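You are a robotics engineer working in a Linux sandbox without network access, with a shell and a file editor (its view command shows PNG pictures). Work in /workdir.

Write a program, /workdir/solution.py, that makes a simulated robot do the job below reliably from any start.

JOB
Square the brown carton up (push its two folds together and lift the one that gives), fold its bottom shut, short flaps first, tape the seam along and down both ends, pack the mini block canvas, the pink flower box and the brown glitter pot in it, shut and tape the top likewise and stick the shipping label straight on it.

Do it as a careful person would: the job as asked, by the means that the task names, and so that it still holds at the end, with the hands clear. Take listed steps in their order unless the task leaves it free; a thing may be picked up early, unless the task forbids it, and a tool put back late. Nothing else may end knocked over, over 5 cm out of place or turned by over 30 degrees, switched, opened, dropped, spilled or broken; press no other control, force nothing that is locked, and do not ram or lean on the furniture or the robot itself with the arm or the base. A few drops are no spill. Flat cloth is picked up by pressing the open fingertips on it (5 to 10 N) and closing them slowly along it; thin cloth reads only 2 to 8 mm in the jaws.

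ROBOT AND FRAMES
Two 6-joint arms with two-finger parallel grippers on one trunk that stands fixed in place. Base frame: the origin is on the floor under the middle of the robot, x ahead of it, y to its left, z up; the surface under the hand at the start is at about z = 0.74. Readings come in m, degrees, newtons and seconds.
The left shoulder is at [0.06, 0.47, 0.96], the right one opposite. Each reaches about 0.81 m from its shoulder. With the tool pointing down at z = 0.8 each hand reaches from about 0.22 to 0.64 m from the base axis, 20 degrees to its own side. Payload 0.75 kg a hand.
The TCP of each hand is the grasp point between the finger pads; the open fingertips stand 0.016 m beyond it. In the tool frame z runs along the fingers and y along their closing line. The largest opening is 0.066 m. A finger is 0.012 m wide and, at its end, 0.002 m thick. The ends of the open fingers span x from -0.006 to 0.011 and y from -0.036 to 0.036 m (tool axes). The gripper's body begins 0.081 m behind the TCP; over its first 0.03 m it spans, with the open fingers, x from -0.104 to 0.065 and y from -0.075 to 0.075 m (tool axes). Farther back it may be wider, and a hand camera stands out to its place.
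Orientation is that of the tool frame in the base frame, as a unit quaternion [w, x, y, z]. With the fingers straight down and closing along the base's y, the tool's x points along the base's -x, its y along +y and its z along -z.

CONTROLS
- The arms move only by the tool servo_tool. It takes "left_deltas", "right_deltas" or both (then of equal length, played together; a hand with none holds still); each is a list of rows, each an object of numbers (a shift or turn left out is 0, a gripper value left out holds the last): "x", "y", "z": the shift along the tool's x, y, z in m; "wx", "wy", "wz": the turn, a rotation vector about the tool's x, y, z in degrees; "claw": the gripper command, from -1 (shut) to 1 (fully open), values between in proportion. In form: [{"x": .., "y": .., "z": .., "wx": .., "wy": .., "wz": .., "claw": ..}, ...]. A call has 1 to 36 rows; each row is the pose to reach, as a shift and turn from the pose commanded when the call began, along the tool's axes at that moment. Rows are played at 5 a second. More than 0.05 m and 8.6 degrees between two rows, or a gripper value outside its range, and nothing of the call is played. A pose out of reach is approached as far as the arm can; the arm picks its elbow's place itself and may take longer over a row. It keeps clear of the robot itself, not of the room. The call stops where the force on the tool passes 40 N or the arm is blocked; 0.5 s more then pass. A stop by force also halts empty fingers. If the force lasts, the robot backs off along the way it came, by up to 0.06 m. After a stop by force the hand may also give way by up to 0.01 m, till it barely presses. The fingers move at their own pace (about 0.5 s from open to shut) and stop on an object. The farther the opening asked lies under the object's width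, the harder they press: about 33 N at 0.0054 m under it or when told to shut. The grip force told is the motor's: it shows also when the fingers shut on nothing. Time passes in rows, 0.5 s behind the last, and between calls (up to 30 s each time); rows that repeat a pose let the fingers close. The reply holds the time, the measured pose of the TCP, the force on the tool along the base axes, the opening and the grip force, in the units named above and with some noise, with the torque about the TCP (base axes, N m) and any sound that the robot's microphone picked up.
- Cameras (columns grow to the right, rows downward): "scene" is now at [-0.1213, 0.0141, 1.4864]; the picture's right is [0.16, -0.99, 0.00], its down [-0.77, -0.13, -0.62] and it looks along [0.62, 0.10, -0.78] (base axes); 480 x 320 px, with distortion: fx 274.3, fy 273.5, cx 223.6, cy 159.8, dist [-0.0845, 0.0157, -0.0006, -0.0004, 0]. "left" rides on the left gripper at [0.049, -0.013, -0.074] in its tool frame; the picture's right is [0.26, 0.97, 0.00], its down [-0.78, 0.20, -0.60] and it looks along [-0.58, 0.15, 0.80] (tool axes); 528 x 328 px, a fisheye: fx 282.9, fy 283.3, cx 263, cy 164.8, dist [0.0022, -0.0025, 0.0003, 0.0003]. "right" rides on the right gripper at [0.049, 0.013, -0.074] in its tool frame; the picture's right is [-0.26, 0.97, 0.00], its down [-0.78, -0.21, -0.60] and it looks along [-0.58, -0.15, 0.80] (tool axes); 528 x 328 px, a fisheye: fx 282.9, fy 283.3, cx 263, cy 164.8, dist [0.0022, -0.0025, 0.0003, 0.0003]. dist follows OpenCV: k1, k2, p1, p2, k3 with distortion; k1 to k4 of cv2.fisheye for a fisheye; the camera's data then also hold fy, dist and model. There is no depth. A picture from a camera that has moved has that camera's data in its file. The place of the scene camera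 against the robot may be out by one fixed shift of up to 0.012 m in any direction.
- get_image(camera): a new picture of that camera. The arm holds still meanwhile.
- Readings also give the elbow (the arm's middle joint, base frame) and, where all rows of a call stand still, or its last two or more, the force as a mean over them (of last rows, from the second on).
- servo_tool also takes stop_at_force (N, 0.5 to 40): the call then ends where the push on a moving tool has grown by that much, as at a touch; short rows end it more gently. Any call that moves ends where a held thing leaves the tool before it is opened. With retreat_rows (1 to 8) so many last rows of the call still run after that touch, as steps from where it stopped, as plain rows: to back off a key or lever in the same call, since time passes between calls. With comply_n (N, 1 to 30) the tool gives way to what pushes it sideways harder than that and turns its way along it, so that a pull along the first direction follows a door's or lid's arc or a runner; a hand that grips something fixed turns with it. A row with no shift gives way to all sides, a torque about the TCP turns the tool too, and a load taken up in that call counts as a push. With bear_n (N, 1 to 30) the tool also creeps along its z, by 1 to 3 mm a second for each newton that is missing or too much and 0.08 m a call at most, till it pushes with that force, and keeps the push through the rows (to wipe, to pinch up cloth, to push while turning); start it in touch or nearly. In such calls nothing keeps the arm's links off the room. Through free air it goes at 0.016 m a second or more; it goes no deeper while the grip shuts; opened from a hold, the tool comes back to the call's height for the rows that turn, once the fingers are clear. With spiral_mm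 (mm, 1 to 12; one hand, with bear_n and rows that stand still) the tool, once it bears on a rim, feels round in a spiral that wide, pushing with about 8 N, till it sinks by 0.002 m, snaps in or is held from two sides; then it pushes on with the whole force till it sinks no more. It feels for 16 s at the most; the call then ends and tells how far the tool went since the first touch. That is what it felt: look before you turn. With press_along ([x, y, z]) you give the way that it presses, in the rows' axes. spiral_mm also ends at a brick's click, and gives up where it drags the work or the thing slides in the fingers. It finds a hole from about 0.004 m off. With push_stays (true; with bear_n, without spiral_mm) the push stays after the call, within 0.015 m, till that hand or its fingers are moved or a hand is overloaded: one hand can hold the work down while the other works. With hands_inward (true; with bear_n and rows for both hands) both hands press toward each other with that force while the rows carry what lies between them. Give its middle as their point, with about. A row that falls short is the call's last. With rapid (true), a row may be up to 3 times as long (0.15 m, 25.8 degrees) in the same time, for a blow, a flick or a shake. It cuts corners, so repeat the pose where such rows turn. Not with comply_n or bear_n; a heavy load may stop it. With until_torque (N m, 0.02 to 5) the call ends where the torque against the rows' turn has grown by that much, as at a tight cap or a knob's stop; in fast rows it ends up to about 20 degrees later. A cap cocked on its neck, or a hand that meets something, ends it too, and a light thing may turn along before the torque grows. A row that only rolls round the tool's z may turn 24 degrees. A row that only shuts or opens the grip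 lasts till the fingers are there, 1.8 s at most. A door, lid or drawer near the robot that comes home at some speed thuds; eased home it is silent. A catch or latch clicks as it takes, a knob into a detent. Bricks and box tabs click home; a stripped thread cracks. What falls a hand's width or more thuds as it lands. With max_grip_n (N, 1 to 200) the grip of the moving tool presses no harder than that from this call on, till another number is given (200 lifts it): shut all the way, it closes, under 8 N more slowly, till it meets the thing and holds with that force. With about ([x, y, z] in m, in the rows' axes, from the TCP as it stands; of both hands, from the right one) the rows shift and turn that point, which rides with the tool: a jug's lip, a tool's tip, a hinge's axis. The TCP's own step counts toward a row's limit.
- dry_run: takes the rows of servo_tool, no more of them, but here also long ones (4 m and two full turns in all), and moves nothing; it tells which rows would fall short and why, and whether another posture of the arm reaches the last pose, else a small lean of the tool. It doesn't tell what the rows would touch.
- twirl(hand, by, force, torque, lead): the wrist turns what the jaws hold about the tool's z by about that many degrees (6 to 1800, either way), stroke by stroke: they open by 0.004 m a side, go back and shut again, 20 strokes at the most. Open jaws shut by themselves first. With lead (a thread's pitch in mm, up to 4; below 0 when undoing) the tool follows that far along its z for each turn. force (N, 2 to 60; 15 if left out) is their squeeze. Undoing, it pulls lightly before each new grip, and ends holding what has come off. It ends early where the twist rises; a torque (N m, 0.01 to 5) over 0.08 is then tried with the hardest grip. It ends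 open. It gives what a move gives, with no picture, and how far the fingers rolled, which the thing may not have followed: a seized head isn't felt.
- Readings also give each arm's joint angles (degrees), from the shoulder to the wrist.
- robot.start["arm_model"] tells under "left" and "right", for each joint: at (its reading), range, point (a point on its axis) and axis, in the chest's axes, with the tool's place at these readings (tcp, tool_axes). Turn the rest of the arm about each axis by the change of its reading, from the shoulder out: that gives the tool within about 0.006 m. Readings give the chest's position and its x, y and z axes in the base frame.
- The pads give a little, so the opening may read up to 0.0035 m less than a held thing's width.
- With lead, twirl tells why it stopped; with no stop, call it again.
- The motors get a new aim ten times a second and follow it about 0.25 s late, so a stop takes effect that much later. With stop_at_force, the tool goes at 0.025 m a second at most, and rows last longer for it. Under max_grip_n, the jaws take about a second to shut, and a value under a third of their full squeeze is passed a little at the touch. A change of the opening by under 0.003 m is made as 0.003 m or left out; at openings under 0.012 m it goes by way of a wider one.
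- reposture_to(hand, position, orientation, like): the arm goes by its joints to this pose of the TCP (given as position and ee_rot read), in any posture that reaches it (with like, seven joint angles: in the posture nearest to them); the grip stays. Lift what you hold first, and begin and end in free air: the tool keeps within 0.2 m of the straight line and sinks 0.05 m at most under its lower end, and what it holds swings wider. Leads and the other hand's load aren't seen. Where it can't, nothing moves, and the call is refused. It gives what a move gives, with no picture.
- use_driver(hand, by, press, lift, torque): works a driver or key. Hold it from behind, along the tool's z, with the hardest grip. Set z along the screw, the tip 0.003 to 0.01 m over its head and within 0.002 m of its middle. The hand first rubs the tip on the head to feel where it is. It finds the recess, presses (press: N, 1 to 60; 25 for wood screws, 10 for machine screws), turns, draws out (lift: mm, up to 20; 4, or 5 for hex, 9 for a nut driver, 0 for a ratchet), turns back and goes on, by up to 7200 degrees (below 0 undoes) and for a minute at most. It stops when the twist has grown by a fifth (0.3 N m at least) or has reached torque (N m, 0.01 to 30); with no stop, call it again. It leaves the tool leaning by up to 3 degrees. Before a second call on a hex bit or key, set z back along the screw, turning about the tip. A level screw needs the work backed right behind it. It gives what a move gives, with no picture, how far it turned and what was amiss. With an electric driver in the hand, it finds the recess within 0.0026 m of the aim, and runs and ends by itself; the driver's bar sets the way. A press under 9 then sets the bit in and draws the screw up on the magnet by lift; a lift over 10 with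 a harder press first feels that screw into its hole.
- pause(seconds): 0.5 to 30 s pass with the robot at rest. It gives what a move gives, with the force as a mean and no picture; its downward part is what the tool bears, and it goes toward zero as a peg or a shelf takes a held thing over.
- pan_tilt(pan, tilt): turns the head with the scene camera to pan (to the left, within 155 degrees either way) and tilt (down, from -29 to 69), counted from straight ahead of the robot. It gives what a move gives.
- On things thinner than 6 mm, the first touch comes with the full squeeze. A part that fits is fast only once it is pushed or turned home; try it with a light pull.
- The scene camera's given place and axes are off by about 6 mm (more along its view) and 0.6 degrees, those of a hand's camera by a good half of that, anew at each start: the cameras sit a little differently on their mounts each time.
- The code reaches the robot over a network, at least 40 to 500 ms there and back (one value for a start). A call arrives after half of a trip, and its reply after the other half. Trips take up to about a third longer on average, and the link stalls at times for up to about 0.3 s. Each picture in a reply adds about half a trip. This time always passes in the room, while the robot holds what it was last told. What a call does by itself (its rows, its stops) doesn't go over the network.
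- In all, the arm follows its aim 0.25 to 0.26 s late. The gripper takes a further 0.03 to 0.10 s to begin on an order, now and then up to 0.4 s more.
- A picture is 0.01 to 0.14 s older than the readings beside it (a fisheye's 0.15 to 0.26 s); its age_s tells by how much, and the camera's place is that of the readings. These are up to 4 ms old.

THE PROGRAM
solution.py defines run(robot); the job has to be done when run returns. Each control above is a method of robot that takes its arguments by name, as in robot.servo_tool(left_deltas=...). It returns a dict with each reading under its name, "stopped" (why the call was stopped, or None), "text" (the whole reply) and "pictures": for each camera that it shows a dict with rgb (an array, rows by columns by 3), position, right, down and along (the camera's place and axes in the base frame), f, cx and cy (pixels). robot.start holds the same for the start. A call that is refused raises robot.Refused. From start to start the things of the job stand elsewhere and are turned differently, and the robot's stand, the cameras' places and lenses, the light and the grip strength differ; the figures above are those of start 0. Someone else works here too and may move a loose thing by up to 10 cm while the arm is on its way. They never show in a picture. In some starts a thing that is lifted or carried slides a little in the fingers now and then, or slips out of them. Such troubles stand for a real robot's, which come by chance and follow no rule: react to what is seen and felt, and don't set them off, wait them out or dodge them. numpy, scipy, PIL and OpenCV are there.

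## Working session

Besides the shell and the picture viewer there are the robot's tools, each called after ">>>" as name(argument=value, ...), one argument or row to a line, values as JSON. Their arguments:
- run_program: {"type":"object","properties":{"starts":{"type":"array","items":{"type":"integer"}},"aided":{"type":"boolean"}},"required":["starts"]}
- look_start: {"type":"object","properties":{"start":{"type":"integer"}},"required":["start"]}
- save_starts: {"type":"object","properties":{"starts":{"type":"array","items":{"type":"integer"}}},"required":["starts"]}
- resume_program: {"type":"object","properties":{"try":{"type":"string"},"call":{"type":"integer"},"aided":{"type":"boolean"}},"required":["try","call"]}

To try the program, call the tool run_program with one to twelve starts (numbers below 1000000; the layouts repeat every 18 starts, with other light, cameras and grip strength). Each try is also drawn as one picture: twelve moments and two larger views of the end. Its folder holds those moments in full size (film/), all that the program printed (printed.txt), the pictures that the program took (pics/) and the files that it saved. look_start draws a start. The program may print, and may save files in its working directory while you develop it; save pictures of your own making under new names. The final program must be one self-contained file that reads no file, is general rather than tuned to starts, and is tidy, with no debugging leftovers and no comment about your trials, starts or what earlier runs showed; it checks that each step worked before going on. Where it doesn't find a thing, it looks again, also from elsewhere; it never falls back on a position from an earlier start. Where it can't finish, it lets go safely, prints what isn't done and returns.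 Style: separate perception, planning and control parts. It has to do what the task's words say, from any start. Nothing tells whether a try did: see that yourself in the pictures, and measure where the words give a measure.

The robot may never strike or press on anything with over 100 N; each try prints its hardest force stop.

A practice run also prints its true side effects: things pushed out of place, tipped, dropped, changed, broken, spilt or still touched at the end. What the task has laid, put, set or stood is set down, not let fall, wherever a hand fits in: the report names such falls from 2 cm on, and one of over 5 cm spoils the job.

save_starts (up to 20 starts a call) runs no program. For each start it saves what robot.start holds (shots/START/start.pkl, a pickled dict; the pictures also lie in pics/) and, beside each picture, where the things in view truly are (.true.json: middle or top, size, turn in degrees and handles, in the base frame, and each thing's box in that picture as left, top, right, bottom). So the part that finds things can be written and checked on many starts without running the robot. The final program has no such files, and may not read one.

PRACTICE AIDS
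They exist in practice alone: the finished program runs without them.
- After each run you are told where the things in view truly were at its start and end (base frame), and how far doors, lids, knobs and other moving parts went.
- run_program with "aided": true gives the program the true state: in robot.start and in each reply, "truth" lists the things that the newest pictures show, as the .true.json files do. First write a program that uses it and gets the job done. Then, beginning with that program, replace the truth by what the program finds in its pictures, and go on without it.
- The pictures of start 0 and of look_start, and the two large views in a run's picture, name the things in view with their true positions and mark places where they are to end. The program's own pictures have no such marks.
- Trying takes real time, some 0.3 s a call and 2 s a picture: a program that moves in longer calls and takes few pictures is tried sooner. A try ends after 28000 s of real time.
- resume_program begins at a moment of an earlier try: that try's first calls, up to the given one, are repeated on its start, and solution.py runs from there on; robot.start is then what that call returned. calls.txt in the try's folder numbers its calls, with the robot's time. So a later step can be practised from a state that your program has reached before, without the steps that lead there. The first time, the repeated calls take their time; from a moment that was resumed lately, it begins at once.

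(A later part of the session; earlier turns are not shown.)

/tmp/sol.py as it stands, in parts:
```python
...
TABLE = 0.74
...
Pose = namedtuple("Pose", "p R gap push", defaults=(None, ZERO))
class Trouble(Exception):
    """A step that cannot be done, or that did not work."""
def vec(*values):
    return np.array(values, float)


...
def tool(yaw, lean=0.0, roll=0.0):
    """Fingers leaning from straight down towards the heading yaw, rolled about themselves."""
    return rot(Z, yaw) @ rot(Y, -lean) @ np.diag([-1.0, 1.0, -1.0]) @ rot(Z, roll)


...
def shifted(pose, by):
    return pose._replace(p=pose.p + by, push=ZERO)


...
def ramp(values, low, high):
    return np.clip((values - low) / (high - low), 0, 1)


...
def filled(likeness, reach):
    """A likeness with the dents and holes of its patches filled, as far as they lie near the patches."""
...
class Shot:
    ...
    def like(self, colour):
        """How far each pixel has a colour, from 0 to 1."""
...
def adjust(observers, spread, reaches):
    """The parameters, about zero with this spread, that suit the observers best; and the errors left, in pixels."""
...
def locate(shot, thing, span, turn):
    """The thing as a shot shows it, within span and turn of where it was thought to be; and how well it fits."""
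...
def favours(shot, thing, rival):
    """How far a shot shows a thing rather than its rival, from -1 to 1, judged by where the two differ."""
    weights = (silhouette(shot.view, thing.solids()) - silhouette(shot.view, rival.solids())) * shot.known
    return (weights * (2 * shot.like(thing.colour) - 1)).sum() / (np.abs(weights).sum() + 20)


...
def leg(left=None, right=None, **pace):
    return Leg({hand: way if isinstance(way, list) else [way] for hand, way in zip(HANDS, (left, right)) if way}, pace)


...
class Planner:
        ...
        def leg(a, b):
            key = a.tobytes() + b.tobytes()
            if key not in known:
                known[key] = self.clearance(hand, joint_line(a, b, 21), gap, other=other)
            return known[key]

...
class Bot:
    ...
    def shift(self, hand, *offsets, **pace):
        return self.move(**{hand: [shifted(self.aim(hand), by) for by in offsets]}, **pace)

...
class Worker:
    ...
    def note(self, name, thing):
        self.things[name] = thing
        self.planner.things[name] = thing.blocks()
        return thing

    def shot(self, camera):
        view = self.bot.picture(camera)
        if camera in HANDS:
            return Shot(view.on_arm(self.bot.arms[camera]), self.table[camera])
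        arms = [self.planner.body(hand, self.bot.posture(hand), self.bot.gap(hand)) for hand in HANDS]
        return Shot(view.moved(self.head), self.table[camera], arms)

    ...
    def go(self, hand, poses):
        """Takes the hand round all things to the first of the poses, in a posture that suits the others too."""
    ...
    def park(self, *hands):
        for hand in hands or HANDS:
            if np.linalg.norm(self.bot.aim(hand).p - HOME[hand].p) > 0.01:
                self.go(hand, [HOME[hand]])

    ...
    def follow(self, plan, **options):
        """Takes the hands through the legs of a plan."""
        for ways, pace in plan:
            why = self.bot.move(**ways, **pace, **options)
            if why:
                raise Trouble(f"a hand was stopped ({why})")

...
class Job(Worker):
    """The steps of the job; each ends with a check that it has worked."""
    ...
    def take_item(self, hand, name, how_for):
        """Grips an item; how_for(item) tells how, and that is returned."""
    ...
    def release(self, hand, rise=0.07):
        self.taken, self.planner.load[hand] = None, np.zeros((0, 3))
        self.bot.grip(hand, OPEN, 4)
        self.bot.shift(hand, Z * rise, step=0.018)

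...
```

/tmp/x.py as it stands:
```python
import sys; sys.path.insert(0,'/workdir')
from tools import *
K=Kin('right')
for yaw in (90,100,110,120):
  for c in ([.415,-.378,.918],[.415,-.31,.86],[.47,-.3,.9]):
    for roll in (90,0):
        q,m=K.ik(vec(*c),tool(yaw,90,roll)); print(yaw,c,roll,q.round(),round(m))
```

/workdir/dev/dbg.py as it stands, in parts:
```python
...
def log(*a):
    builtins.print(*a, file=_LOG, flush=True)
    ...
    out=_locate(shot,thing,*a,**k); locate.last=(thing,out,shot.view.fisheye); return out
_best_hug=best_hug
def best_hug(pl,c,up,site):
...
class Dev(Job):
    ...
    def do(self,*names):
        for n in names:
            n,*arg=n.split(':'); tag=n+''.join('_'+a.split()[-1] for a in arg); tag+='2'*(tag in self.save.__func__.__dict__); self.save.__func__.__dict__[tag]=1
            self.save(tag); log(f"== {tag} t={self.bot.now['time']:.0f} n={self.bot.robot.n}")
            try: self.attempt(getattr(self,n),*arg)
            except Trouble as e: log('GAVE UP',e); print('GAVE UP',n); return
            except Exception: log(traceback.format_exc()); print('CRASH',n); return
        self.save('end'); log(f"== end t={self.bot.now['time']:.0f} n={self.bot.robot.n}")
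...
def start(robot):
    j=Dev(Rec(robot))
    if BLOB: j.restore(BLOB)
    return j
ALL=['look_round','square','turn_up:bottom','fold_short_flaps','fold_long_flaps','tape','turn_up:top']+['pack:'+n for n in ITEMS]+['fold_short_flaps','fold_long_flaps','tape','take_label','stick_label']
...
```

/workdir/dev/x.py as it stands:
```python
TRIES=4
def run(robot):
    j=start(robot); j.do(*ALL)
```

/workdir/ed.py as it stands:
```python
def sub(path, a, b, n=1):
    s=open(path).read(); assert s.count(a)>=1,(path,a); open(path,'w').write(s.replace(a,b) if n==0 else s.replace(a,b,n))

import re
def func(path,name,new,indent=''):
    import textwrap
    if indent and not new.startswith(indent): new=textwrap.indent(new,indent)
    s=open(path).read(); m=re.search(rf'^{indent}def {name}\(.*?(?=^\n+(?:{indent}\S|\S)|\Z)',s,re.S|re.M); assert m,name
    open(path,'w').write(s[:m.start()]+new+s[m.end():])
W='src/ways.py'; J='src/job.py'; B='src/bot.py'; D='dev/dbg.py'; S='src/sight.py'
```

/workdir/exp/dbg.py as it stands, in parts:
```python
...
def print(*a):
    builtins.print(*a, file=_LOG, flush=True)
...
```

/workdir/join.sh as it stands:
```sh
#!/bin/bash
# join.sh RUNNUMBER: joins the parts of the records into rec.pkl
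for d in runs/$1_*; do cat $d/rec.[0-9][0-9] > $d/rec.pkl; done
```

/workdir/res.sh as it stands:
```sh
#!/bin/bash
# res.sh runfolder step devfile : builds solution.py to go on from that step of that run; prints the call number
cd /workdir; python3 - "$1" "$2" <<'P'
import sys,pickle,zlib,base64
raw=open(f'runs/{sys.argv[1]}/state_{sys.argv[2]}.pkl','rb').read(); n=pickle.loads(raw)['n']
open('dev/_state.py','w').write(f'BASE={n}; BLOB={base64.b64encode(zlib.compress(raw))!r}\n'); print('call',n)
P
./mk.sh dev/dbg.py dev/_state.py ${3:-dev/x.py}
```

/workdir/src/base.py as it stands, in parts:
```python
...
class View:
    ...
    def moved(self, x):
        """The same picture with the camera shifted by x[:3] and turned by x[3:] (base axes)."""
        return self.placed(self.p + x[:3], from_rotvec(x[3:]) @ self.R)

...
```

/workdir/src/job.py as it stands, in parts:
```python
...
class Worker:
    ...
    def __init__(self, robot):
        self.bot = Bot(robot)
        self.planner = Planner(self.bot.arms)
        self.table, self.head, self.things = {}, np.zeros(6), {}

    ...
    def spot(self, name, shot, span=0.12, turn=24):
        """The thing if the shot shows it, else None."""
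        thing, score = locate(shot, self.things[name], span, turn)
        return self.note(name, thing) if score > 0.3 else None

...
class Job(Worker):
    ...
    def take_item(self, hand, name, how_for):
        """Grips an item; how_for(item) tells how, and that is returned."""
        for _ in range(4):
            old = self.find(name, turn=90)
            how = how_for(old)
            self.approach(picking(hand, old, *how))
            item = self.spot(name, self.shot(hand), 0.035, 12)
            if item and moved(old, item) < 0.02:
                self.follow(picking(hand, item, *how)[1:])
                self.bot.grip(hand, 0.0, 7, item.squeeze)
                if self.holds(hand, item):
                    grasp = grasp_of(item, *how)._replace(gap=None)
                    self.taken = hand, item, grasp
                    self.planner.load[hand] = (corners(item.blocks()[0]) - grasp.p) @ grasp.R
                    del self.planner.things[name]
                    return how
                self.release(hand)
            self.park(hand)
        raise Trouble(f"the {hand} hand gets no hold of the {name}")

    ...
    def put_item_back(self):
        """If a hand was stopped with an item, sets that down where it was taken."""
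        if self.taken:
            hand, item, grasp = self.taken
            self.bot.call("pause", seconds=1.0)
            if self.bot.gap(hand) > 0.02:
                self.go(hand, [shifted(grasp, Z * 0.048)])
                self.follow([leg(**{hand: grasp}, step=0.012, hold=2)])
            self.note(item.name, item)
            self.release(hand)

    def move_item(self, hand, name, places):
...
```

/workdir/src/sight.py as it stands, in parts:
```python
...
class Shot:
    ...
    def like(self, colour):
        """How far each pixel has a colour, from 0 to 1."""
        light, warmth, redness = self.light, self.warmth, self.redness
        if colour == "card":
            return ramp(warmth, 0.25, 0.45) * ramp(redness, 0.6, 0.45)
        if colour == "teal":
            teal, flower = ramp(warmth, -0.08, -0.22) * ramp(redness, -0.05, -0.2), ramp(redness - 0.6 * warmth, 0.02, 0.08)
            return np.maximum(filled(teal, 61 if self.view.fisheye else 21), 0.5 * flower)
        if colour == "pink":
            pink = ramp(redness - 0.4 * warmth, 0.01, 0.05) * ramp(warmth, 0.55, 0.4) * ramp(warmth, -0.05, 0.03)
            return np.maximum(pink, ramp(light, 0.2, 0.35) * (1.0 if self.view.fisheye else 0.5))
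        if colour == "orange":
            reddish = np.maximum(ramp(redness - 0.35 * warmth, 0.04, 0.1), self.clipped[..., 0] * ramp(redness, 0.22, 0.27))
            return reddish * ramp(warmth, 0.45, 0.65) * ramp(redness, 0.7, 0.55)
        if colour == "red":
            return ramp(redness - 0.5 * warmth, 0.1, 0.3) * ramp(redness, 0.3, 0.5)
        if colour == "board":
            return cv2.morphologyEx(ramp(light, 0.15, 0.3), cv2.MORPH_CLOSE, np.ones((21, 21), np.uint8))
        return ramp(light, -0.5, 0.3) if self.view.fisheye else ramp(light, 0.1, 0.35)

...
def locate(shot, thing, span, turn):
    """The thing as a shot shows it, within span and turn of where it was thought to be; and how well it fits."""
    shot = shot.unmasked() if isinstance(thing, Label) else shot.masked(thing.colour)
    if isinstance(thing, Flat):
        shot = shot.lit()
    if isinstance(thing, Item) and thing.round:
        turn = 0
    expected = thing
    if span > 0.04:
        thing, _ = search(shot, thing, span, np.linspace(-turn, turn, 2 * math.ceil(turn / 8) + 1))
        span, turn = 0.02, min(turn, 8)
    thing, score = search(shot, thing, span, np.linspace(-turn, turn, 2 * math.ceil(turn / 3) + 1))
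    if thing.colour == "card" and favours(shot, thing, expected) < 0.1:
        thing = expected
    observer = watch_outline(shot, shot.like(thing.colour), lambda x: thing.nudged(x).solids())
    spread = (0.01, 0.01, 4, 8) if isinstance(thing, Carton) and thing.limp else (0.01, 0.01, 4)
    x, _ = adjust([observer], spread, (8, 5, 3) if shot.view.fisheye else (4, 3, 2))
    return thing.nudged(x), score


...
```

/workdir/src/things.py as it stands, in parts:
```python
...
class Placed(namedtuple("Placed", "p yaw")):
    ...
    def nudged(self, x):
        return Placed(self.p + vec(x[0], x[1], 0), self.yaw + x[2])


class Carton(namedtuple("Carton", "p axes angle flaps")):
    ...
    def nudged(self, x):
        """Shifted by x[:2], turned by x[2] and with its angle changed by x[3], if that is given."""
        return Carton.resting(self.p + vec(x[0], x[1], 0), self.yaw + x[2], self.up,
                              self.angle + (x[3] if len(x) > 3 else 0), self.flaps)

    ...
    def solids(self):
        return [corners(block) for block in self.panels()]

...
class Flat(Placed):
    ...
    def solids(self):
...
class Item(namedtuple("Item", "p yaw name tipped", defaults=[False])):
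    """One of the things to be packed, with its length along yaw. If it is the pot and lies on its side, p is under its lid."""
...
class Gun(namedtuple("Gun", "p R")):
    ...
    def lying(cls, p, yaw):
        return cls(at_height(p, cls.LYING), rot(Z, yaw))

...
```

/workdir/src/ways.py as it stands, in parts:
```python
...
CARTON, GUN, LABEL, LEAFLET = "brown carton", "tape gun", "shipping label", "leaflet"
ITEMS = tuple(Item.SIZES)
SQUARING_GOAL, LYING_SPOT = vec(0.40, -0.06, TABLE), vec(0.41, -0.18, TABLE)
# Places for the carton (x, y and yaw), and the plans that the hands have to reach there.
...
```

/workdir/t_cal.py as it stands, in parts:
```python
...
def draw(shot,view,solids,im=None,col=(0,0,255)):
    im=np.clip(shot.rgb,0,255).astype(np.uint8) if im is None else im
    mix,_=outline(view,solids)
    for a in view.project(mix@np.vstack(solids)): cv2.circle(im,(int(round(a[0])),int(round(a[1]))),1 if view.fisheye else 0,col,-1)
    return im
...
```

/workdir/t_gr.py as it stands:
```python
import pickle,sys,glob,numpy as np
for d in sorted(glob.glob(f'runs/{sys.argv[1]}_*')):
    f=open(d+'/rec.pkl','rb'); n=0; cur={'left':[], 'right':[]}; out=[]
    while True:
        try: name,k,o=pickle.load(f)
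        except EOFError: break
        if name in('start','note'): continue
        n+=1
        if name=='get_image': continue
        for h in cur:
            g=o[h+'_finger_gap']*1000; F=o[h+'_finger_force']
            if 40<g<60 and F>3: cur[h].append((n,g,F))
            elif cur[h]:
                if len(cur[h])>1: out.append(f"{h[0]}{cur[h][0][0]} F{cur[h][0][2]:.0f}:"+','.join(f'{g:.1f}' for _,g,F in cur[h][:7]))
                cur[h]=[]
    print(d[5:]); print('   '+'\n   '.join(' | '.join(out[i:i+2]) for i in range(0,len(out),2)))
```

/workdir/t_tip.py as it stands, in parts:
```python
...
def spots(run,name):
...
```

```bash
cd /workdir && python3 - <<'E'
from ed import *
sub(S,'''    spread = (0.01, 0.01, 4, 8) if isinstance(thing, Carton) and thing.limp else (0.01, 0.01, 4)
    x, _ = adjust([observer], spread, (8, 5, 3) if shot.view.fisheye else (4, 3, 2))
    return thing.nudged(x), score
''','''    spread, reaches = [0.01, 0.01, 4], (8, 5, 3) if shot.view.fisheye else (4, 3, 2)
    if isinstance(thing, Carton) and thing.limp:
        spread.append(8)
    if isinstance(thing, Item) and thing.tipped:
        spread[2], reaches = 40, reaches[:1] * 3 + reaches
    return thing.nudged(adjust([observer], spread, reaches)[0]), score


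def locate_fallen(shot, pot, span):
    """Like locate, for the pot that may have tipped over."""
    upright, tipped = (locate(shot, pot._replace(tipped=tipped), span, 90) for tipped in (False, True))
    return tipped if favours(shot, tipped[0], upright[0]) > 0.25 else upright
''')
sub(J,'''        thing, score = locate(shot, self.things[name], span, turn)
''','''        if name == POT and name in self.fallen and shot.view.fisheye:
            thing, score = locate_fallen(shot, self.things[name], span)
        else:
            thing, score = locate(shot, self.things[name], span, turn)
''')
sub(J,'''self.table, self.head, self.things = {}, np.zeros(6), {}''','''self.table, self.head, self.things, self.fallen = {}, np.zeros(6), {}, set()''')
sub(J,'''                self.follow([leg(**{hand: grasp}, step=0.012, hold=2)])
''','''                self.follow([leg(**{hand: grasp}, step=0.012, hold=2)])
            else:
                self.fallen.add(item.name)
''')
sub(J,'if item and moved(old, item) < 0.02:','if item and item.tipped == old.tipped and moved(old, item) < 0.02:')
sub(W,'''ITEMS = tuple(Item.SIZES)
''','''ITEMS = CANVAS, BOX, POT = tuple(Item.SIZES)
''')
E
grep -n "def wrap" -A4 src/base.py; python3 t_tip.py 127_start58 | tail -24
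```

```text
52:def wrap(deg, period=360.0):
53-    return (deg + period / 2) % period - period / 2
54-
55-
56-def heading(deg):
58 476 scene z0.765 | s0.09 [-16.  23.] y0 | s0.42 [-8. 12.] y-69 fav 0.71
58 478 left z0.765 | s0.55 [-11.  24.] y0 | s0.79 [-8. 15.] y-68 fav 0.82
58 480 scene z0.765 | s0.09 [-16.  23.] y0 | s0.42 [-7. 12.] y-69 fav 0.67
58 481 scene z0.765 | s0.09 [-16.  22.] y0 | s0.42 [-8. 12.] y-70 fav 0.71
58 483 left z0.765 | s0.54 [-7. 15.] y0 | s0.77 [-8. 15.] y-69 fav 0.80
58 486 left z0.765 | s0.69 [-14.  15.] y0 | s0.87 [-9. 16.] y-68 fav 0.69
58 493 scene z0.766 | s0.10 [-39.  -2.] y0 | s0.37 [-6. 13.] y-84 fav 0.50
58 494 scene z0.766 | s0.09 [-39.  -1.] y0 | s0.39 [-6. 13.] y-84 fav 0.50
58 496 left z0.766 | s0.61 [-6. 16.] y0 | s0.81 [-5. 16.] y-82 fav 0.76
58 499 left z0.766 | s0.78 [-4. 19.] y0 | s0.88 [-6. 16.] y-84 fav 0.64
58 506 scene z0.766 | s0.08 [32.  9.] y0 | s0.37 [-6. 13.] y-82 fav 0.40
58 507 scene z0.766 | s0.07 [33.  5.] y0 | s0.39 [-5. 12.] y-84 fav 0.39
58 509 left z0.766 | s0.62 [-6. 16.] y0 | s0.79 [-6. 16.] y-77 fav 0.79
58 516 scene z0.766 | s0.08 [32.  7.] y0 | s0.38 [-6. 12.] y-82 fav 0.40
58 517 scene z0.766 | s0.06 [32.  7.] y0 | s0.39 [-5. 12.] y-84 fav 0.46
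58 519 left z0.766 | s0.63 [-6. 17.] y0 | s0.81 [-6. 17.] y-78 fav 0.76
58 521 scene z0.766 | s0.05 [-10.  20.] y0 | s0.39 [-5. 12.] y-84 fav 0.72
58 522 scene z0.766 | s0.06 [32.  7.] y0 | s0.36 [-6. 13.] y-82 fav 0.40
58 524 left z0.766 | s0.63 [-6. 17.] y0 | s0.81 [-6. 16.] y-80 fav 0.83
58 527 left z0.766 | s0.74 [-5. 18.] y0 | s0.87 [-7. 17.] y-79 fav 0.65
58 534 scene z0.766 | s0.12 [-10.  24.] y0 | s0.45 [-5. 11.] y-83 fav 0.68
58 535 scene z0.766 | s0.12 [-10.  24.] y0 | s0.45 [-4.  9.] y-93 fav 0.67
58 537 left z0.766 | s0.71 [-4. 17.] y0 | s0.83 [-6. 16.] y101 fav 0.43
58 540 left z0.766 | s0.79 [-7. 30.] y0 | s0.86 [-6. 19.] y-77 fav 0.57
```

```bash
cd /workdir && python3 - <<'E'
from ed import *
sub(J,'name == POT and name in self.fallen and','name == POT and self.pot_fell and')
sub(J,'self.things, self.fallen = {}, np.zeros(6), {}, set()','self.things, self.pot_fell = {}, np.zeros(6), {}, False')
sub(J,'''            else:
                self.fallen.add(item.name)
''','''            elif item.name == POT:
                self.pot_fell = True
''')
E
cat > dev/_x.py <<'E'
TRIES=4
def run(robot):
    j=start(robot); j.pot_fell=True; j.note(POT,j.things[POT]._replace(p=vec(.322,.008,TABLE)))
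    def pack(name):
        if not j.failures: raise Trouble('slip')
        Job.pack(j,name)
    j.pack=pack; j.do(*ALL[9:12])
E
./res.sh 127_start58 pack_pot dev/_x.py
```

```text
call 442
```

>>> resume_program(
  try="127_start58",
  call=470,
  aided=true,
)

```text
start 58: the program ran to its end; ended at 1282 s after 138 calls; force stops 0; side effects: none; picture: runs/130_start58/film.png
truly, at the start (base frame, m): mini block canvas middle [0.368, -0.006, 0.757], turned -172.0 degrees; brown carton inside top [0.435, -0.19, 0.823], turned -90.0 degrees; pink flower box middle [0.5, 0.171, 0.757], turned -3.0 degrees; brown glitter pot middle [0.449, -0.041, 0.76], turned 13.0 degrees; shipping label middle [0.595, 0.075, 0.815], turned -90.0 degrees; brown carton front bottom flap middle [0.389, -0.19, 0.742], turned to 0.0 degrees (shut 90.0, open 0.0); brown carton back bottom flap middle [0.389, -0.35, 0.751], turned to 0.0 degrees (shut 90.0, open 0.0); brown carton left bottom flap middle [0.393, -0.16, 0.748], turned to 0.0 degrees (shut 90.0, open 0.0); brown carton back wall middle [0.485, -0.35, 0.751], turned to 178.0 degrees (shut 90.0, open 0.0); brown carton left wall middle [0.485, -0.16, 0.748], turned to 2.0 degrees (shut 90.0, open 0.0); brown carton front top flap middle [0.581, -0.19, 0.742], turned to 0.0 degrees (shut 90.0, open 0.0); brown carton left top flap middle [0.577, -0.16, 0.748], turned to 0.0 degrees (shut 90.0, open 0.0); brown carton back top flap middle [0.581, -0.35, 0.751], turned to 0.0 degrees (shut 90.0, open 0.0); label feeder middle [0.621, 0.075, 0.777], turned -90.0 degrees; red tape gun middle [0.514, -0.611, 0.769], turned 10.0 degrees; carton leaflet middle [0.809, -0.27, 0.873], turned -90.0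 degrees
truly, at the end (base frame, m): brown carton middle [0.463, -0.171, 0.797], turned -66.0 degrees; brown glitter pot middle [0.417, -0.193, 0.801], turned 140.0 degrees; shipping label middle [0.595, 0.075, 0.815], turned -90.0 degrees; brown carton right top flap middle [0.416, -0.272, 0.847], turned to 92.4 degrees (shut 90.0, open 0.0); brown carton back top flap middle [0.345, -0.229, 0.878], turned to 52.4 degrees (shut 90.0, open 0.0); brown carton right wall middle [0.433, -0.309, 0.797], turned to 87.7 degrees (shut 90.0, open 0.0); brown carton back wall middle [0.315, -0.242, 0.797], turned to 92.3 degrees (shut 90.0, open 0.0); red tape gun middle [0.517, -0.606, 0.769], turned 7.0 degrees; brown carton front top flap middle [0.435, -0.183, 0.88], turned to 47.8 degrees (shut 90.0, open 0.0); brown carton left top flap middle [0.362, -0.14, 0.845], turned to 95.8 degrees (shut 90.0, open 0.0); label feeder middle [0.621, 0.075, 0.777], turned -90.0 degrees; brown carton left wall middle [0.344, -0.104, 0.797], turned to 87.7 degrees (shut 90.0, open 0.0)
truly, parts that move: brown carton front bottom flap turns from 90 (shut) to 0 (open) degrees: 0 at the start, 0 to 90.3 on the way, 90.1 at the end; brown carton back bottom flap turns from 90 (shut) to 0 (open) degrees: 0 at the start, 0 to 90.3 on the way, 90.1 at the end; brown carton left bottom flap turns from 90 (shut) to 0 (open) degrees: 0 at the start, 0 to 90 on the way, 89.8 at the end; brown carton back wall turns from 90 (shut) to 0 (open) degrees: 178 at the start, 92.3 to 178 on the way, 92.3 at the end; brown carton left wall turns from 90 (shut) to 0 (open) degrees: 2 at the start, 2 to 87.7 on the way, 87.7 at the end; brown carton front top flap turns from 90 (shut) to 0 (open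) degrees: 0 at the start, -0.5 to 90.4 on the way, 47.8 at the end; brown carton left top flap turns from 90 (shut) to 0 (open) degrees: 0 at the start, 0 to 163.4 on the way, 95.8 at the end; brown carton back top flap turns from 90 (shut) to 0 (open) degrees: 0 at the start, -1.7 to 90.3 on the way, 52.4 at the end
trouble: slip
```

```bash
cd /workdir && ./join.sh 130; cut -c1-130 runs/130_start58/log.txt; python3 t_gr.py 130
```

```text
== pack_pot t=967 n=0
TROUBLE n=0 t=967 slip
   see n=2 carton [ 0.393 -0.186] 97 s0.84 err[-5.  4.  2.] -0 tilt0 bBf=90 bw=92 lw=88 rBf=90 rw=88
   recovered n=2
   see n=3 carton [ 0.393 -0.186] 97 s0.85 err[-5.  4.  2.] 0 tilt0 bBf=90 bw=92 lw=88 rBf=90 rw=88
   inside {'teal': 38, 'pink': 37, 'orange': 12}
   see n=7 er pot [ 0.332 -0.012] -320 s0.76 err[-4.  1.  0.] 0
   see n=8 er pot [ 0.332 -0.012] -320 s0.76 err[-4.  1.  0.] 0
   see n=11 er pot* [ 0.331 -0.009] -330 s0.55 err[-5.  4.  0.] -68
   see n=21 carton [ 0.393 -0.186] 97 s0.85 err[-5.  4.  2.] -0 tilt0 bBf=90 bw=92 lw=88 rBf=90 rw=88
   see n=22 er pot [0.332 0.161] -240 s0.78 err[-6. -4.  0.] 0
   see n=25 er pot* [0.324 0.177] -234 s0.51 err[-14.  12.   0.] -52
   see n=28 er pot [0.336 0.162] -309 s0.79 err[-2. -3.  0.] 53
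   see n=30 er pot* [0.338 0.174] -304 s0.82 err[-0.  9.  0.] 58
   see n=32 er pot [0.332 0.161] -309 s0.78 err[-6. -4.  0.] 0
   see n=34 er pot* [0.338 0.174] -308 s0.81 err[0. 9. 0.] 54
   see n=44 er pot [0.333 0.014] 0 s0.75 err[-5.  1.  0.] 0
   choose 0.8 [np.float64(15.0), 12] 0s
   see n=46 er pot* [0.334 0.014] 12 s0.82 err[-4.  1.  0.] 62
   see n=52 carton [ 0.393 -0.186] 98 s0.61 err[-5.  3.  2.] 1 tilt0 bw=92 fBf=90 lBf=90 lw=88 rBf=90 rw=88
   see n=59 carton [ 0.393 -0.186] 97 s0.79 err[-5.  3.  2.] 0 tilt0 bw=92 fBf=90 lBf=90 lw=88 rBf=90 rw=88
   inside {'teal': 38, 'pink': 23, 'orange': 40}
== fold_short_flaps t=1105 n=62
   see n=63 carton [ 0.393 -0.186] 97 s0.87 err[-4.  4.  2.] -0 tilt0 bBf=90 bw=92 lw=88 rBf=90 rw=88
   see n=64 carton [ 0.393 -0.186] 97 s0.87 err[-5.  4.  2.] -0 tilt0 bBf=90 bw=92 lw=88 rBf=90 rw=88
   see n=67 carton [ 0.393 -0.186] 98 s0.78 err[-5.  4.  2.] 0 tilt0 bBf=90 bw=92 lBf=90 lw=88 rBf=90 rw=88
   recognised n=73 top [ 0.394 -0.18 ] 96 a90 err[-4.  3.  2.] -1 tilt0 bBf=90 bw=92 fBf=90 ltf=57 lw=88 rBf=90 rw=88
   see n=74 carton [ 0.394 -0.18 ] 96 s0.79 err[-4.  3.  2.] -0 tilt0 bBf=90 bw=92 fBf=90 ltf=57 lw=88 rBf=90 rw=88
   see n=77 carton [ 0.394 -0.18 ] 96 s0.80 err[-4.  3.  2.] -0 tilt0 bw=92 fBf=90 lBf=90 ltf=57 lw=88 rBf=90 rw=88
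   recognised n=83 top [ 0.392 -0.182] 95 a90 err[-5.  4.  2.] 0 tilt0 bBf=90 bw=92 fBf=90 lBf=90 ltf=57 lw=88 rtf=50 rw=88
   see n=85 carton [ 0.392 -0.181] 94 s0.88 err[-5.  4.  2.] -0 tilt0 bBf=90 bw=92 fBf=90 ltf=57 lw=88 rBf=90 rtf=50 rw=88
   see n=87 carton [ 0.392 -0.181] 94 s0.83 err[-5.  4.  2.] -1 tilt0 bBf=90 bw=92 fBf=90 ltf=57 lw=88 rBf=90 rtf=50 rw=88
   see n=93 carton [ 0.39  -0.181] 93 s0.84 err[-5.  4.  2.] -0 tilt0 bBf=90 bw=92 fBf=90 ltf=57 lw=88 rBf=90 rtf=93 rw=88
   see n=95 carton [ 0.391 -0.181] 94 s0.77 err[-5.  4.  2.] 0 tilt0 bBf=90 bw=92 fBf=90 lBf=90 ltf=57 lw=88 rtf=93 rw=88
   !! call 98 STOP stopped in row 7 (right hand): the held thing left the tool; the commanded pose is now the measured one
   !! call 100 STOP stopped in row 8 (right hand): the held thing left the tool; the commanded pose is now the measured one
   see n=104 carton [ 0.388 -0.177] 92 s0.87 err[-4.  3.  2.] -0 tilt0 bBf=90 bw=92 ltf=96 lw=88 rBf=90 rtf=92 rw=88
== fold_long_flaps t=1199 n=105
   see n=106 carton [ 0.388 -0.177] 92 s0.87 err[-4.  3.  2.] -0 tilt0 bBf=90 bw=92 ltf=96 lw=88 rBf=90 rtf=92 rw=88
   see n=107 carton [ 0.388 -0.177] 92 s0.87 err[-4.  3.  2.] -0 tilt0 bBf=90 bw=92 ltf=96 lw=88 rBf=90 rtf=92 rw=88
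   hug top suit0.9 1.0 [ 0.382 -0.205] 113 [6, 10] 1s
   see n=108 carton [ 0.388 -0.177] 92 s0.87 err[-4.  3.  2.] -0 tilt0 bBf=90 bw=92 ltf=96 lw=88 rBf=90 rtf=92 rw=88
   see n=111 carton [ 0.388 -0.177] 92 s0.85 err[-4.  2.  2.] 0 tilt0 bw=92 fBf=90 lBf=90 ltf=96 lw=88 rBf=90 rtf=92 rw=88
   recognised n=123 top [ 0.383 -0.206] 112 a90 err[-5.  4.  2.] 0 tilt0 bBf=90 bw=92 fBf=90 ltf=96 rBf=90 rtf=92 rw=88
   see n=124 carton [ 0.383 -0.207] 112 s0.81 err[-5.  3.  2.] 0 tilt0 bBf=90 bw=92 fBf=90 ltf=96 rBf=90 rtf=92 rw=88
   see n=127 carton [ 0.385 -0.206] 112 s0.64 err[-4.  4.  2.] 0 tilt0 bBf=90 bw=92 fBf=90 lBf=90 ltf=96 lw=88 rtf=92 rw=88
   see n=137 carton [ 0.383 -0.204] 115 s0.77 err[-6.  3.  2.] 0 tilt0 bBf=90 btf=52 bw=92 fBf=90 ftf=48 ltf=96 rBf=90 rtf=92 rw=8
   sure 0.50  bBf=90 btf=52 bw=92 fBf=90 ftf=48 ltf=96 rBf=90 rtf=92 rw=88
== end t=1280 n=138
130_start58
   l14 F18:48.6,48.6,48.6,48.6 | l37 F18:50.9,50.9,50.5,50.5
   r49 F18:50.5,50.5,50.5,50.5,50.5,50.5,50.5
```

```bash
cd /workdir && cat > t_tip2.py <<'E'
from t_tip import *
N='brown glitter pot'; ims=[]
for run in sys.argv[1:]:
    for n,cam,sh,o,t in spots(run,N):
        if cam=='scene': continue
        old=Item(*o[3]); fits=[locate(sh,old._replace(tipped=tp),.035,90) for tp in (False,True)]
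        print(n,t['centre'],[f's{sc:.2f} {g.p[:2]} y{g.yaw:.0f}' for g,sc in fits],f'fav {favours(sh,fits[1][0],fits[0][0]):.2f}')
        im=draw(sh,sh.view,fits[0][0].solids()); im=draw(sh,sh.view,fits[1][0].solids(),im,(0,255,0))
        lk=np.dstack([sh.like('orange')*255]*3).astype(np.uint8)
        ims.append(np.vstack([im[:200,140:400],lk[:200,140:400]]))
cv2.imwrite('v/a.png',np.hstack(ims)[...,::-1])
E
python3 t_tip2.py 130_start58
```

```text
11 [0.336, -0.013, 0.76] ['s0.54 [ 0.333 -0.007] y-320', 's0.55 [ 0.331 -0.009] y-330'] fav 0.10
25 [0.338, 0.165, 0.76] ['s0.31 [0.333 0.168] y-240', 's0.51 [0.324 0.177] y-234'] fav 0.38
30 [0.338, 0.165, 0.76] ['s0.84 [0.332 0.167] y-309', 's0.82 [0.338 0.174] y-304'] fav -0.61
34 [0.338, 0.165, 0.76] ['s0.85 [0.332 0.168] y-309', 's0.81 [0.338 0.174] y-308'] fav -0.63
46 [0.338, 0.013, 0.76] ['s0.73 [0.325 0.013] y0', 's0.82 [0.334 0.014] y12'] fav -0.52
```

View /workdir/v/a.png

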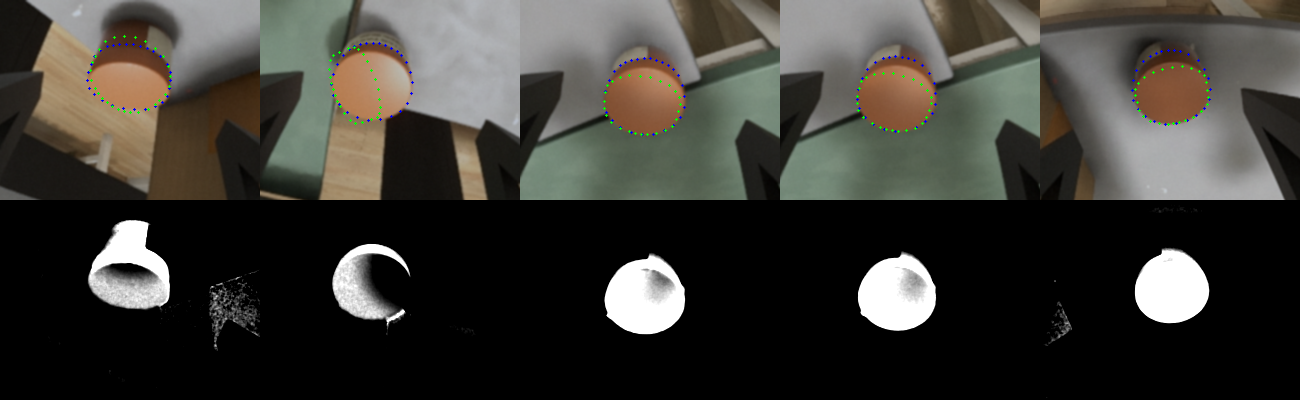

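```bash
cd /workdir && python3 - <<'E'
from ed import *
sub(S,'''            return reddish * ramp(warmth, 0.45, 0.65) * ramp(redness, 0.7, 0.55)
''','''            orange = reddish * ramp(warmth, 0.45, 0.65) * ramp(redness, 0.7, 0.55)
            gloss = filled(orange, 61) * ramp(light, -0.25, -0.05) * ramp(warmth, 0.1, 0.2) * self.view.fisheye
            return np.maximum(orange, gloss)
''')
sub(S,'''    upright, tipped = (locate(shot, pot._replace(tipped=tipped), span, 90) for tipped in (False, True))
    return tipped if favours(shot, tipped[0], upright[0]) > 0.25 else upright''','''    upright, lying = (locate(shot, pot._replace(tipped=tipped), span, 90) for tipped in (False, True))
    return lying if favours(shot, lying[0], upright[0]) > 0.28 else upright''')
sub(D,'''_best_hug=best_hug''','''_lf=locate_fallen
def locate_fallen(shot,thing,*a):
    out=_lf(shot,thing,*a); locate.last=(thing,out,True); out[0].tipped and log('   TIPPED'); return out
_best_hug=best_hug''')
E
sed -i 's/cv2.imwrite.*/ims=ims[:5]; cv2.imwrite("v\/a.png",np.hstack(ims)[...,::-1])/; s/if cam==.scene.: continue/if cam=="scene" or not t or t["centre"][2]<.7: continue/; s/old=Item(\*o\[3\])/old=Item(*o[4])/' t_tip2.py; python3 t_tip2.py 130_start58 127_start58 127_start59 127_start60 127_start61 127_start62 127_start63 | sed "s/'//g"
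```

```text
11 [0.336, -0.013, 0.76] [s0.75 [ 0.333 -0.007] y-330, s0.77 [ 0.331 -0.009] y-332] fav 0.11
25 [0.338, 0.165, 0.76] [s0.73 [0.333 0.168] y-234, s0.78 [0.324 0.168] y-187] fav -0.33
30 [0.338, 0.165, 0.76] [s0.86 [0.332 0.167] y-304, s0.88 [0.336 0.175] y-292] fav -0.72
34 [0.338, 0.165, 0.76] [s0.85 [0.332 0.168] y-308, s0.86 [0.336 0.176] y-295] fav -0.70
46 [0.338, 0.013, 0.76] [s0.73 [0.325 0.013] y12, s0.82 [0.334 0.014] y13] fav -0.50
66 [0.449, -0.041, 0.76] [s0.85 [ 0.444 -0.037] y0, s0.88 [ 0.446 -0.042] y-60] fav -0.43
446 [0.426, 0.276, 0.76] [s0.89 [0.42  0.279] y-320, s0.88 [0.427 0.285] y-315] fav -0.69
458 [0.334, 0.008, 0.76] [s0.71 [0.322 0.008] y0, s0.76 [0.33  0.009] y7] fav -0.62
478 [0.347, -0.054, 0.765] [s0.56 [ 0.337 -0.03 ] y0, s0.81 [ 0.339 -0.039] y-68] fav 0.84
483 [0.347, -0.054, 0.765] [s0.54 [ 0.336 -0.03 ] y0, s0.80 [ 0.339 -0.039] y-69] fav 0.87
486 [0.347, -0.054, 0.765] [s0.69 [ 0.336 -0.036] y0, s0.88 [ 0.338 -0.038] y-68] fav 0.67
496 [0.369, -0.06, 0.766] [s0.61 [ 0.363 -0.043] y0, s0.81 [ 0.364 -0.044] y-82] fav 0.76
499 [0.369, -0.06, 0.766] [s0.78 [ 0.365 -0.041] y0, s0.90 [ 0.363 -0.044] y-84] fav 0.65
509 [0.342, -0.079, 0.766] [s0.61 [ 0.336 -0.063] y0, s0.80 [ 0.336 -0.063] y-77] fav 0.78
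519 [0.342, -0.079, 0.766] [s0.62 [ 0.336 -0.061] y0, s0.81 [ 0.336 -0.062] y-78] fav 0.76
524 [0.342, -0.079, 0.766] [s0.63 [ 0.336 -0.062] y0, s0.82 [ 0.336 -0.063] y-80] fav 0.82
527 [0.342, -0.079, 0.766] [s0.74 [ 0.337 -0.06 ] y0, s0.88 [ 0.335 -0.062] y-79] fav 0.65
537 [0.31, -0.099, 0.766] [s0.74 [ 0.306 -0.082] y0, s0.85 [ 0.304 -0.083] y-79] fav 0.29
540 [0.31, -0.099, 0.766] [s0.78 [ 0.303 -0.069] y0, s0.88 [ 0.304 -0.079] y-79] fav 0.64
73 [0.496, 0.029, 0.76] [s0.83 [0.496 0.03 ] y0, s0.89 [0.498 0.026] y-49] fav 0.05
425 [0.34, 0.279, 0.76] [s0.79 [0.34  0.279] y-320, s0.77 [0.342 0.279] y-290] fav -0.72
437 [0.332, 0.03, 0.76] [s0.67 [0.329 0.029] y0, s0.73 [0.337 0.029] y4] fav -0.77
486 [0.572, 0.075, 0.76] [s0.85 [0.571 0.08 ] y0, s0.86 [0.575 0.077] y-34] fav -0.64
498 [0.335, 0.014, 0.76] [s0.68 [0.333 0.015] y-330, s0.75 [0.341 0.016] y-353] fav -0.62
56 [0.358, 0.074, 0.76] [s0.86 [0.359 0.073] y0, s0.90 [0.367 0.072] y-4] fav -0.47
454 [0.34, 0.162, 0.76] [s0.87 [0.341 0.161] y-60, s0.88 [0.347 0.155] y-46] fav -0.57
466 [0.333, 0.016, 0.76] [s0.73 [0.33  0.014] y0, s0.80 [0.338 0.016] y11] fav -0.56
487 [0.317, 0.042, 0.76] [s0.81 [0.317 0.04 ] y0, s0.87 [0.325 0.039] y-7] fav -0.44
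499 [0.335, 0.018, 0.76] [s0.73 [0.332 0.015] y0, s0.80 [0.34  0.016] y9] fav -0.56
515 [0.393, -0.001, 0.76] [s0.83 [ 0.393 -0.003] y0, s0.81 [ 0.39  -0.013] y59] fav 0.10
528 [0.335, 0.163, 0.76] [s0.88 [0.337 0.162] y-300, s0.87 [0.34 0.17] y-292] fav -0.64
540 [0.332, 0.016, 0.76] [s0.71 [0.329 0.014] y0, s0.77 [0.337 0.015] y9] fav -0.64
68 [0.486, 0.058, 0.76] [s0.80 [0.482 0.052] y0, s0.80 [0.491 0.052] y-1] fav -0.71
588 [0.342, 0.287, 0.76] [s0.80 [0.34  0.283] y-60, s0.85 [0.344 0.276] y-57] fav -0.48
600 [0.338, 0.02, 0.76] [s0.76 [0.341 0.017] y0, s0.80 [0.349 0.018] y11] fav -0.83
412 [0.517, 0.065, 0.76] [s0.82 [0.518 0.065] y0, s0.88 [0.52  0.058] y-71] fav -0.46
424 [0.332, 0.028, 0.76] [s0.71 [0.33  0.027] y-270, s0.78 [0.338 0.029] y-348] fav -0.63
```

```bash
cd /workdir; cat > dev/_x.py <<'E'
TRIES=4
def run(robot):
    j=start(robot)
    j.take_item('left',POT,lambda it:(-60-it.yaw,0,0))
    j.bot.shift('left',Z*.08)
    P=Pose(vec(.37,.04,TABLE+.045),tool(-60,68))
    j.go('left',[shifted(P,Z*.06),P]); j.follow([leg(left=P,step=.01)]); j.release('left'); j.park()
    j.pot_fell=True; j.note(POT,j.things[POT]._replace(p=vec(.335,.015,TABLE)))
    def pack(name):
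        if not j.failures: raise Trouble('slip')
        Job.pack(j,name)
    j.pack=pack; j.do(*ALL[9:11])
E
./res.sh 127_start58 pack_pot dev/_x.py
```

```text
call 442
```

>>> resume_program(
  try="127_start58",
  call=442,
  aided=true,
)

```text
start 58: the program ran to its end; ended at 1124 s after 99 calls; force stops 0; side effects: none; picture: runs/131_start58/film.png
truly, at the start (base frame, m): mini block canvas middle [0.368, -0.006, 0.757], turned -172.0 degrees; brown carton inside top [0.435, -0.19, 0.823], turned -90.0 degrees; pink flower box middle [0.5, 0.171, 0.757], turned -3.0 degrees; brown glitter pot middle [0.449, -0.041, 0.76], turned 13.0 degrees; shipping label middle [0.595, 0.075, 0.815], turned -90.0 degrees; brown carton front bottom flap middle [0.389, -0.19, 0.742], turned to 0.0 degrees (shut 90.0, open 0.0); brown carton back bottom flap middle [0.389, -0.35, 0.751], turned to 0.0 degrees (shut 90.0, open 0.0); brown carton left bottom flap middle [0.393, -0.16, 0.748], turned to 0.0 degrees (shut 90.0, open 0.0); brown carton back wall middle [0.485, -0.35, 0.751], turned to 178.0 degrees (shut 90.0, open 0.0); brown carton left wall middle [0.485, -0.16, 0.748], turned to 2.0 degrees (shut 90.0, open 0.0); brown carton front top flap middle [0.581, -0.19, 0.742], turned to 0.0 degrees (shut 90.0, open 0.0); brown carton left top flap middle [0.577, -0.16, 0.748], turned to 0.0 degrees (shut 90.0, open 0.0); brown carton back top flap middle [0.581, -0.35, 0.751], turned to 0.0 degrees (shut 90.0, open 0.0); label feeder middle [0.621, 0.075, 0.777], turned -90.0 degrees; red tape gun middle [0.514, -0.611, 0.769], turned 10.0 degrees; carton leaflet middle [0.809, -0.27, 0.873], turned -90.0 degrees
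truly, at the end (base frame, m): brown carton middle [0.479, -0.187, 0.797], turned -90.0 degrees; mini block canvas middle [0.346, -0.188, 0.764], turned 0.0 degrees; pink flower box middle [0.426, -0.191, 0.764], turned 0.0 degrees; brown glitter pot middle [0.428, -0.176, 0.807], turned -175.0 degrees; shipping label middle [0.595, 0.075, 0.815], turned -90.0 degrees; brown carton right top flap middle [0.396, -0.262, 0.844], turned to 97.3 degrees (shut 90.0, open 0.0); brown carton right wall middle [0.398, -0.302, 0.797], turned to 87.7 degrees (shut 90.0, open 0.0); brown carton back top flap middle [0.315, -0.194, 0.894], turned to -1.4 degrees (shut 90.0, open 0.0); red tape gun middle [0.517, -0.606, 0.769], turned 7.0 degrees; brown carton front top flap middle [0.48, -0.187, 0.894], turned to -0.3 degrees (shut 90.0, open 0.0); brown carton back wall middle [0.316, -0.194, 0.797], turned to 92.3 degrees (shut 90.0, open 0.0); brown carton left top flap middle [0.399, -0.119, 0.846], turned to 93.8 degrees (shut 90.0, open 0.0); brown carton left wall middle [0.397, -0.078, 0.797], turned to 87.7 degrees (shut 90.0, open 0.0); label feeder middle [0.621, 0.075, 0.777], turned -90.0 degrees
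truly, parts that move: brown carton front bottom flap turns from 90 (shut) to 0 (open) degrees: 0 at the start, 0 to 90.3 on the way, 90.2 at the end; brown carton back bottom flap turns from 90 (shut) to 0 (open) degrees: 0 at the start, 0 to 90.3 on the way, 90.2 at the end; brown carton left bottom flap turns from 90 (shut) to 0 (open) degrees: 0 at the start, 0 to 90 on the way, 89.9 at the end; brown carton back wall turns from 90 (shut) to 0 (open) degrees: 178 at the start, 92.3 to 178 on the way, 92.3 at the end; brown carton left wall turns from 90 (shut) to 0 (open) degrees: 2 at the start, 2 to 87.7 on the way, 87.7 at the end; brown carton front top flap turns from 90 (shut) to 0 (open) degrees: 0 at the start, -0.3 to 0 on the way, -0.3 at the end; brown carton left top flap turns from 90 (shut) to 0 (open) degrees: 0 at the start, 0 to 161.2 on the way, 93.8 at the end; brown carton back top flap turns from 90 (shut) to 0 (open) degrees: 0 at the start, -1.8 to 0 on the way, -1.4 at the end
trouble: slip
```

```bash
cd /workdir && ./join.sh 131; grep -v "see n=.* carton" runs/131_start58/log.txt | cut -c1-130; python3 t_gr.py 131
```

```text
   see n=1 er pot [0.42  0.271] -320 s0.65 err[-6. -5.  0.] 0
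   see n=3 er pot* [0.423 0.278] -320 s0.77 err[-3.  2.  0.] 0
== pack_pot t=939 n=12
TROUBLE n=12 t=939 slip
   recovered n=13
   inside {'teal': 35, 'pink': 43, 'orange': 11}
   see n=18 er pot [0.372 0.037] -320 s0.12 err[-12.   1.  12.] 0 MISS
   see n=19 er pot [0.557 0.035] -320 s0.19 err[173.  -1.  12.] 0 MISS
   TIPPED
   see n=21 er pot* [0.373 0.052] -241 s0.66 err[-11.  16.  12.] -2
   see n=24 er pot [0.373 0.045] -242 s0.41 err[-11.   9.  12.] -3
   TIPPED
   see n=26 er pot* [0.373 0.051] -240 s0.76 err[-11.  15.  12.] -1
   see n=36 er pot [0.335 0.014] -182 s0.68 err[-15.   1.  12.] -3
   choose 1.0 [180, 12] 0s
   TIPPED
   see n=38 er pot* [0.326 0.015] -181 s0.77 err[-24.   2.  12.] -2
   inside {'teal': 40, 'pink': 29, 'orange': 26}
== fold_short_flaps t=1026 n=54
   recognised n=65 top [ 0.394 -0.182] 96 a90 err[-4.  3.  2.] 0 tilt0 bBf=90 bw=92 fBf=90 ltf=60 lw=88 rBf=90 rw=88
   recognised n=75 top [ 0.394 -0.183] 96 a90 err[-5.  3.  2.] 0 tilt0 bBf=90 bw=92 fBf=90 lBf=90 ltf=59 lw=88 rtf=51 rw=88
   !! call 82 STOP stopped in row 7 (right hand): the held thing left the tool; the commanded pose is now the measured one
   !! call 84 STOP stopped in row 2 (right hand): the held thing left the tool; the commanded pose is now the measured one
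   !! call 85 STOP stopped in row 2 (right hand): the held thing left the tool; the commanded pose is now the measured one
   !! call 94 STOP stopped in row 3 (right hand): the held thing left the tool; the commanded pose is now the measured one
== end t=1122 n=99
131_start58
   l6 F18:50.5,50.5,50.5,50.5 | l29 F18:50.2,50.2,50.2,50.2
   r41 F18:50.2,50.2,50.2,50.2,49.8,49.8,49.8
```

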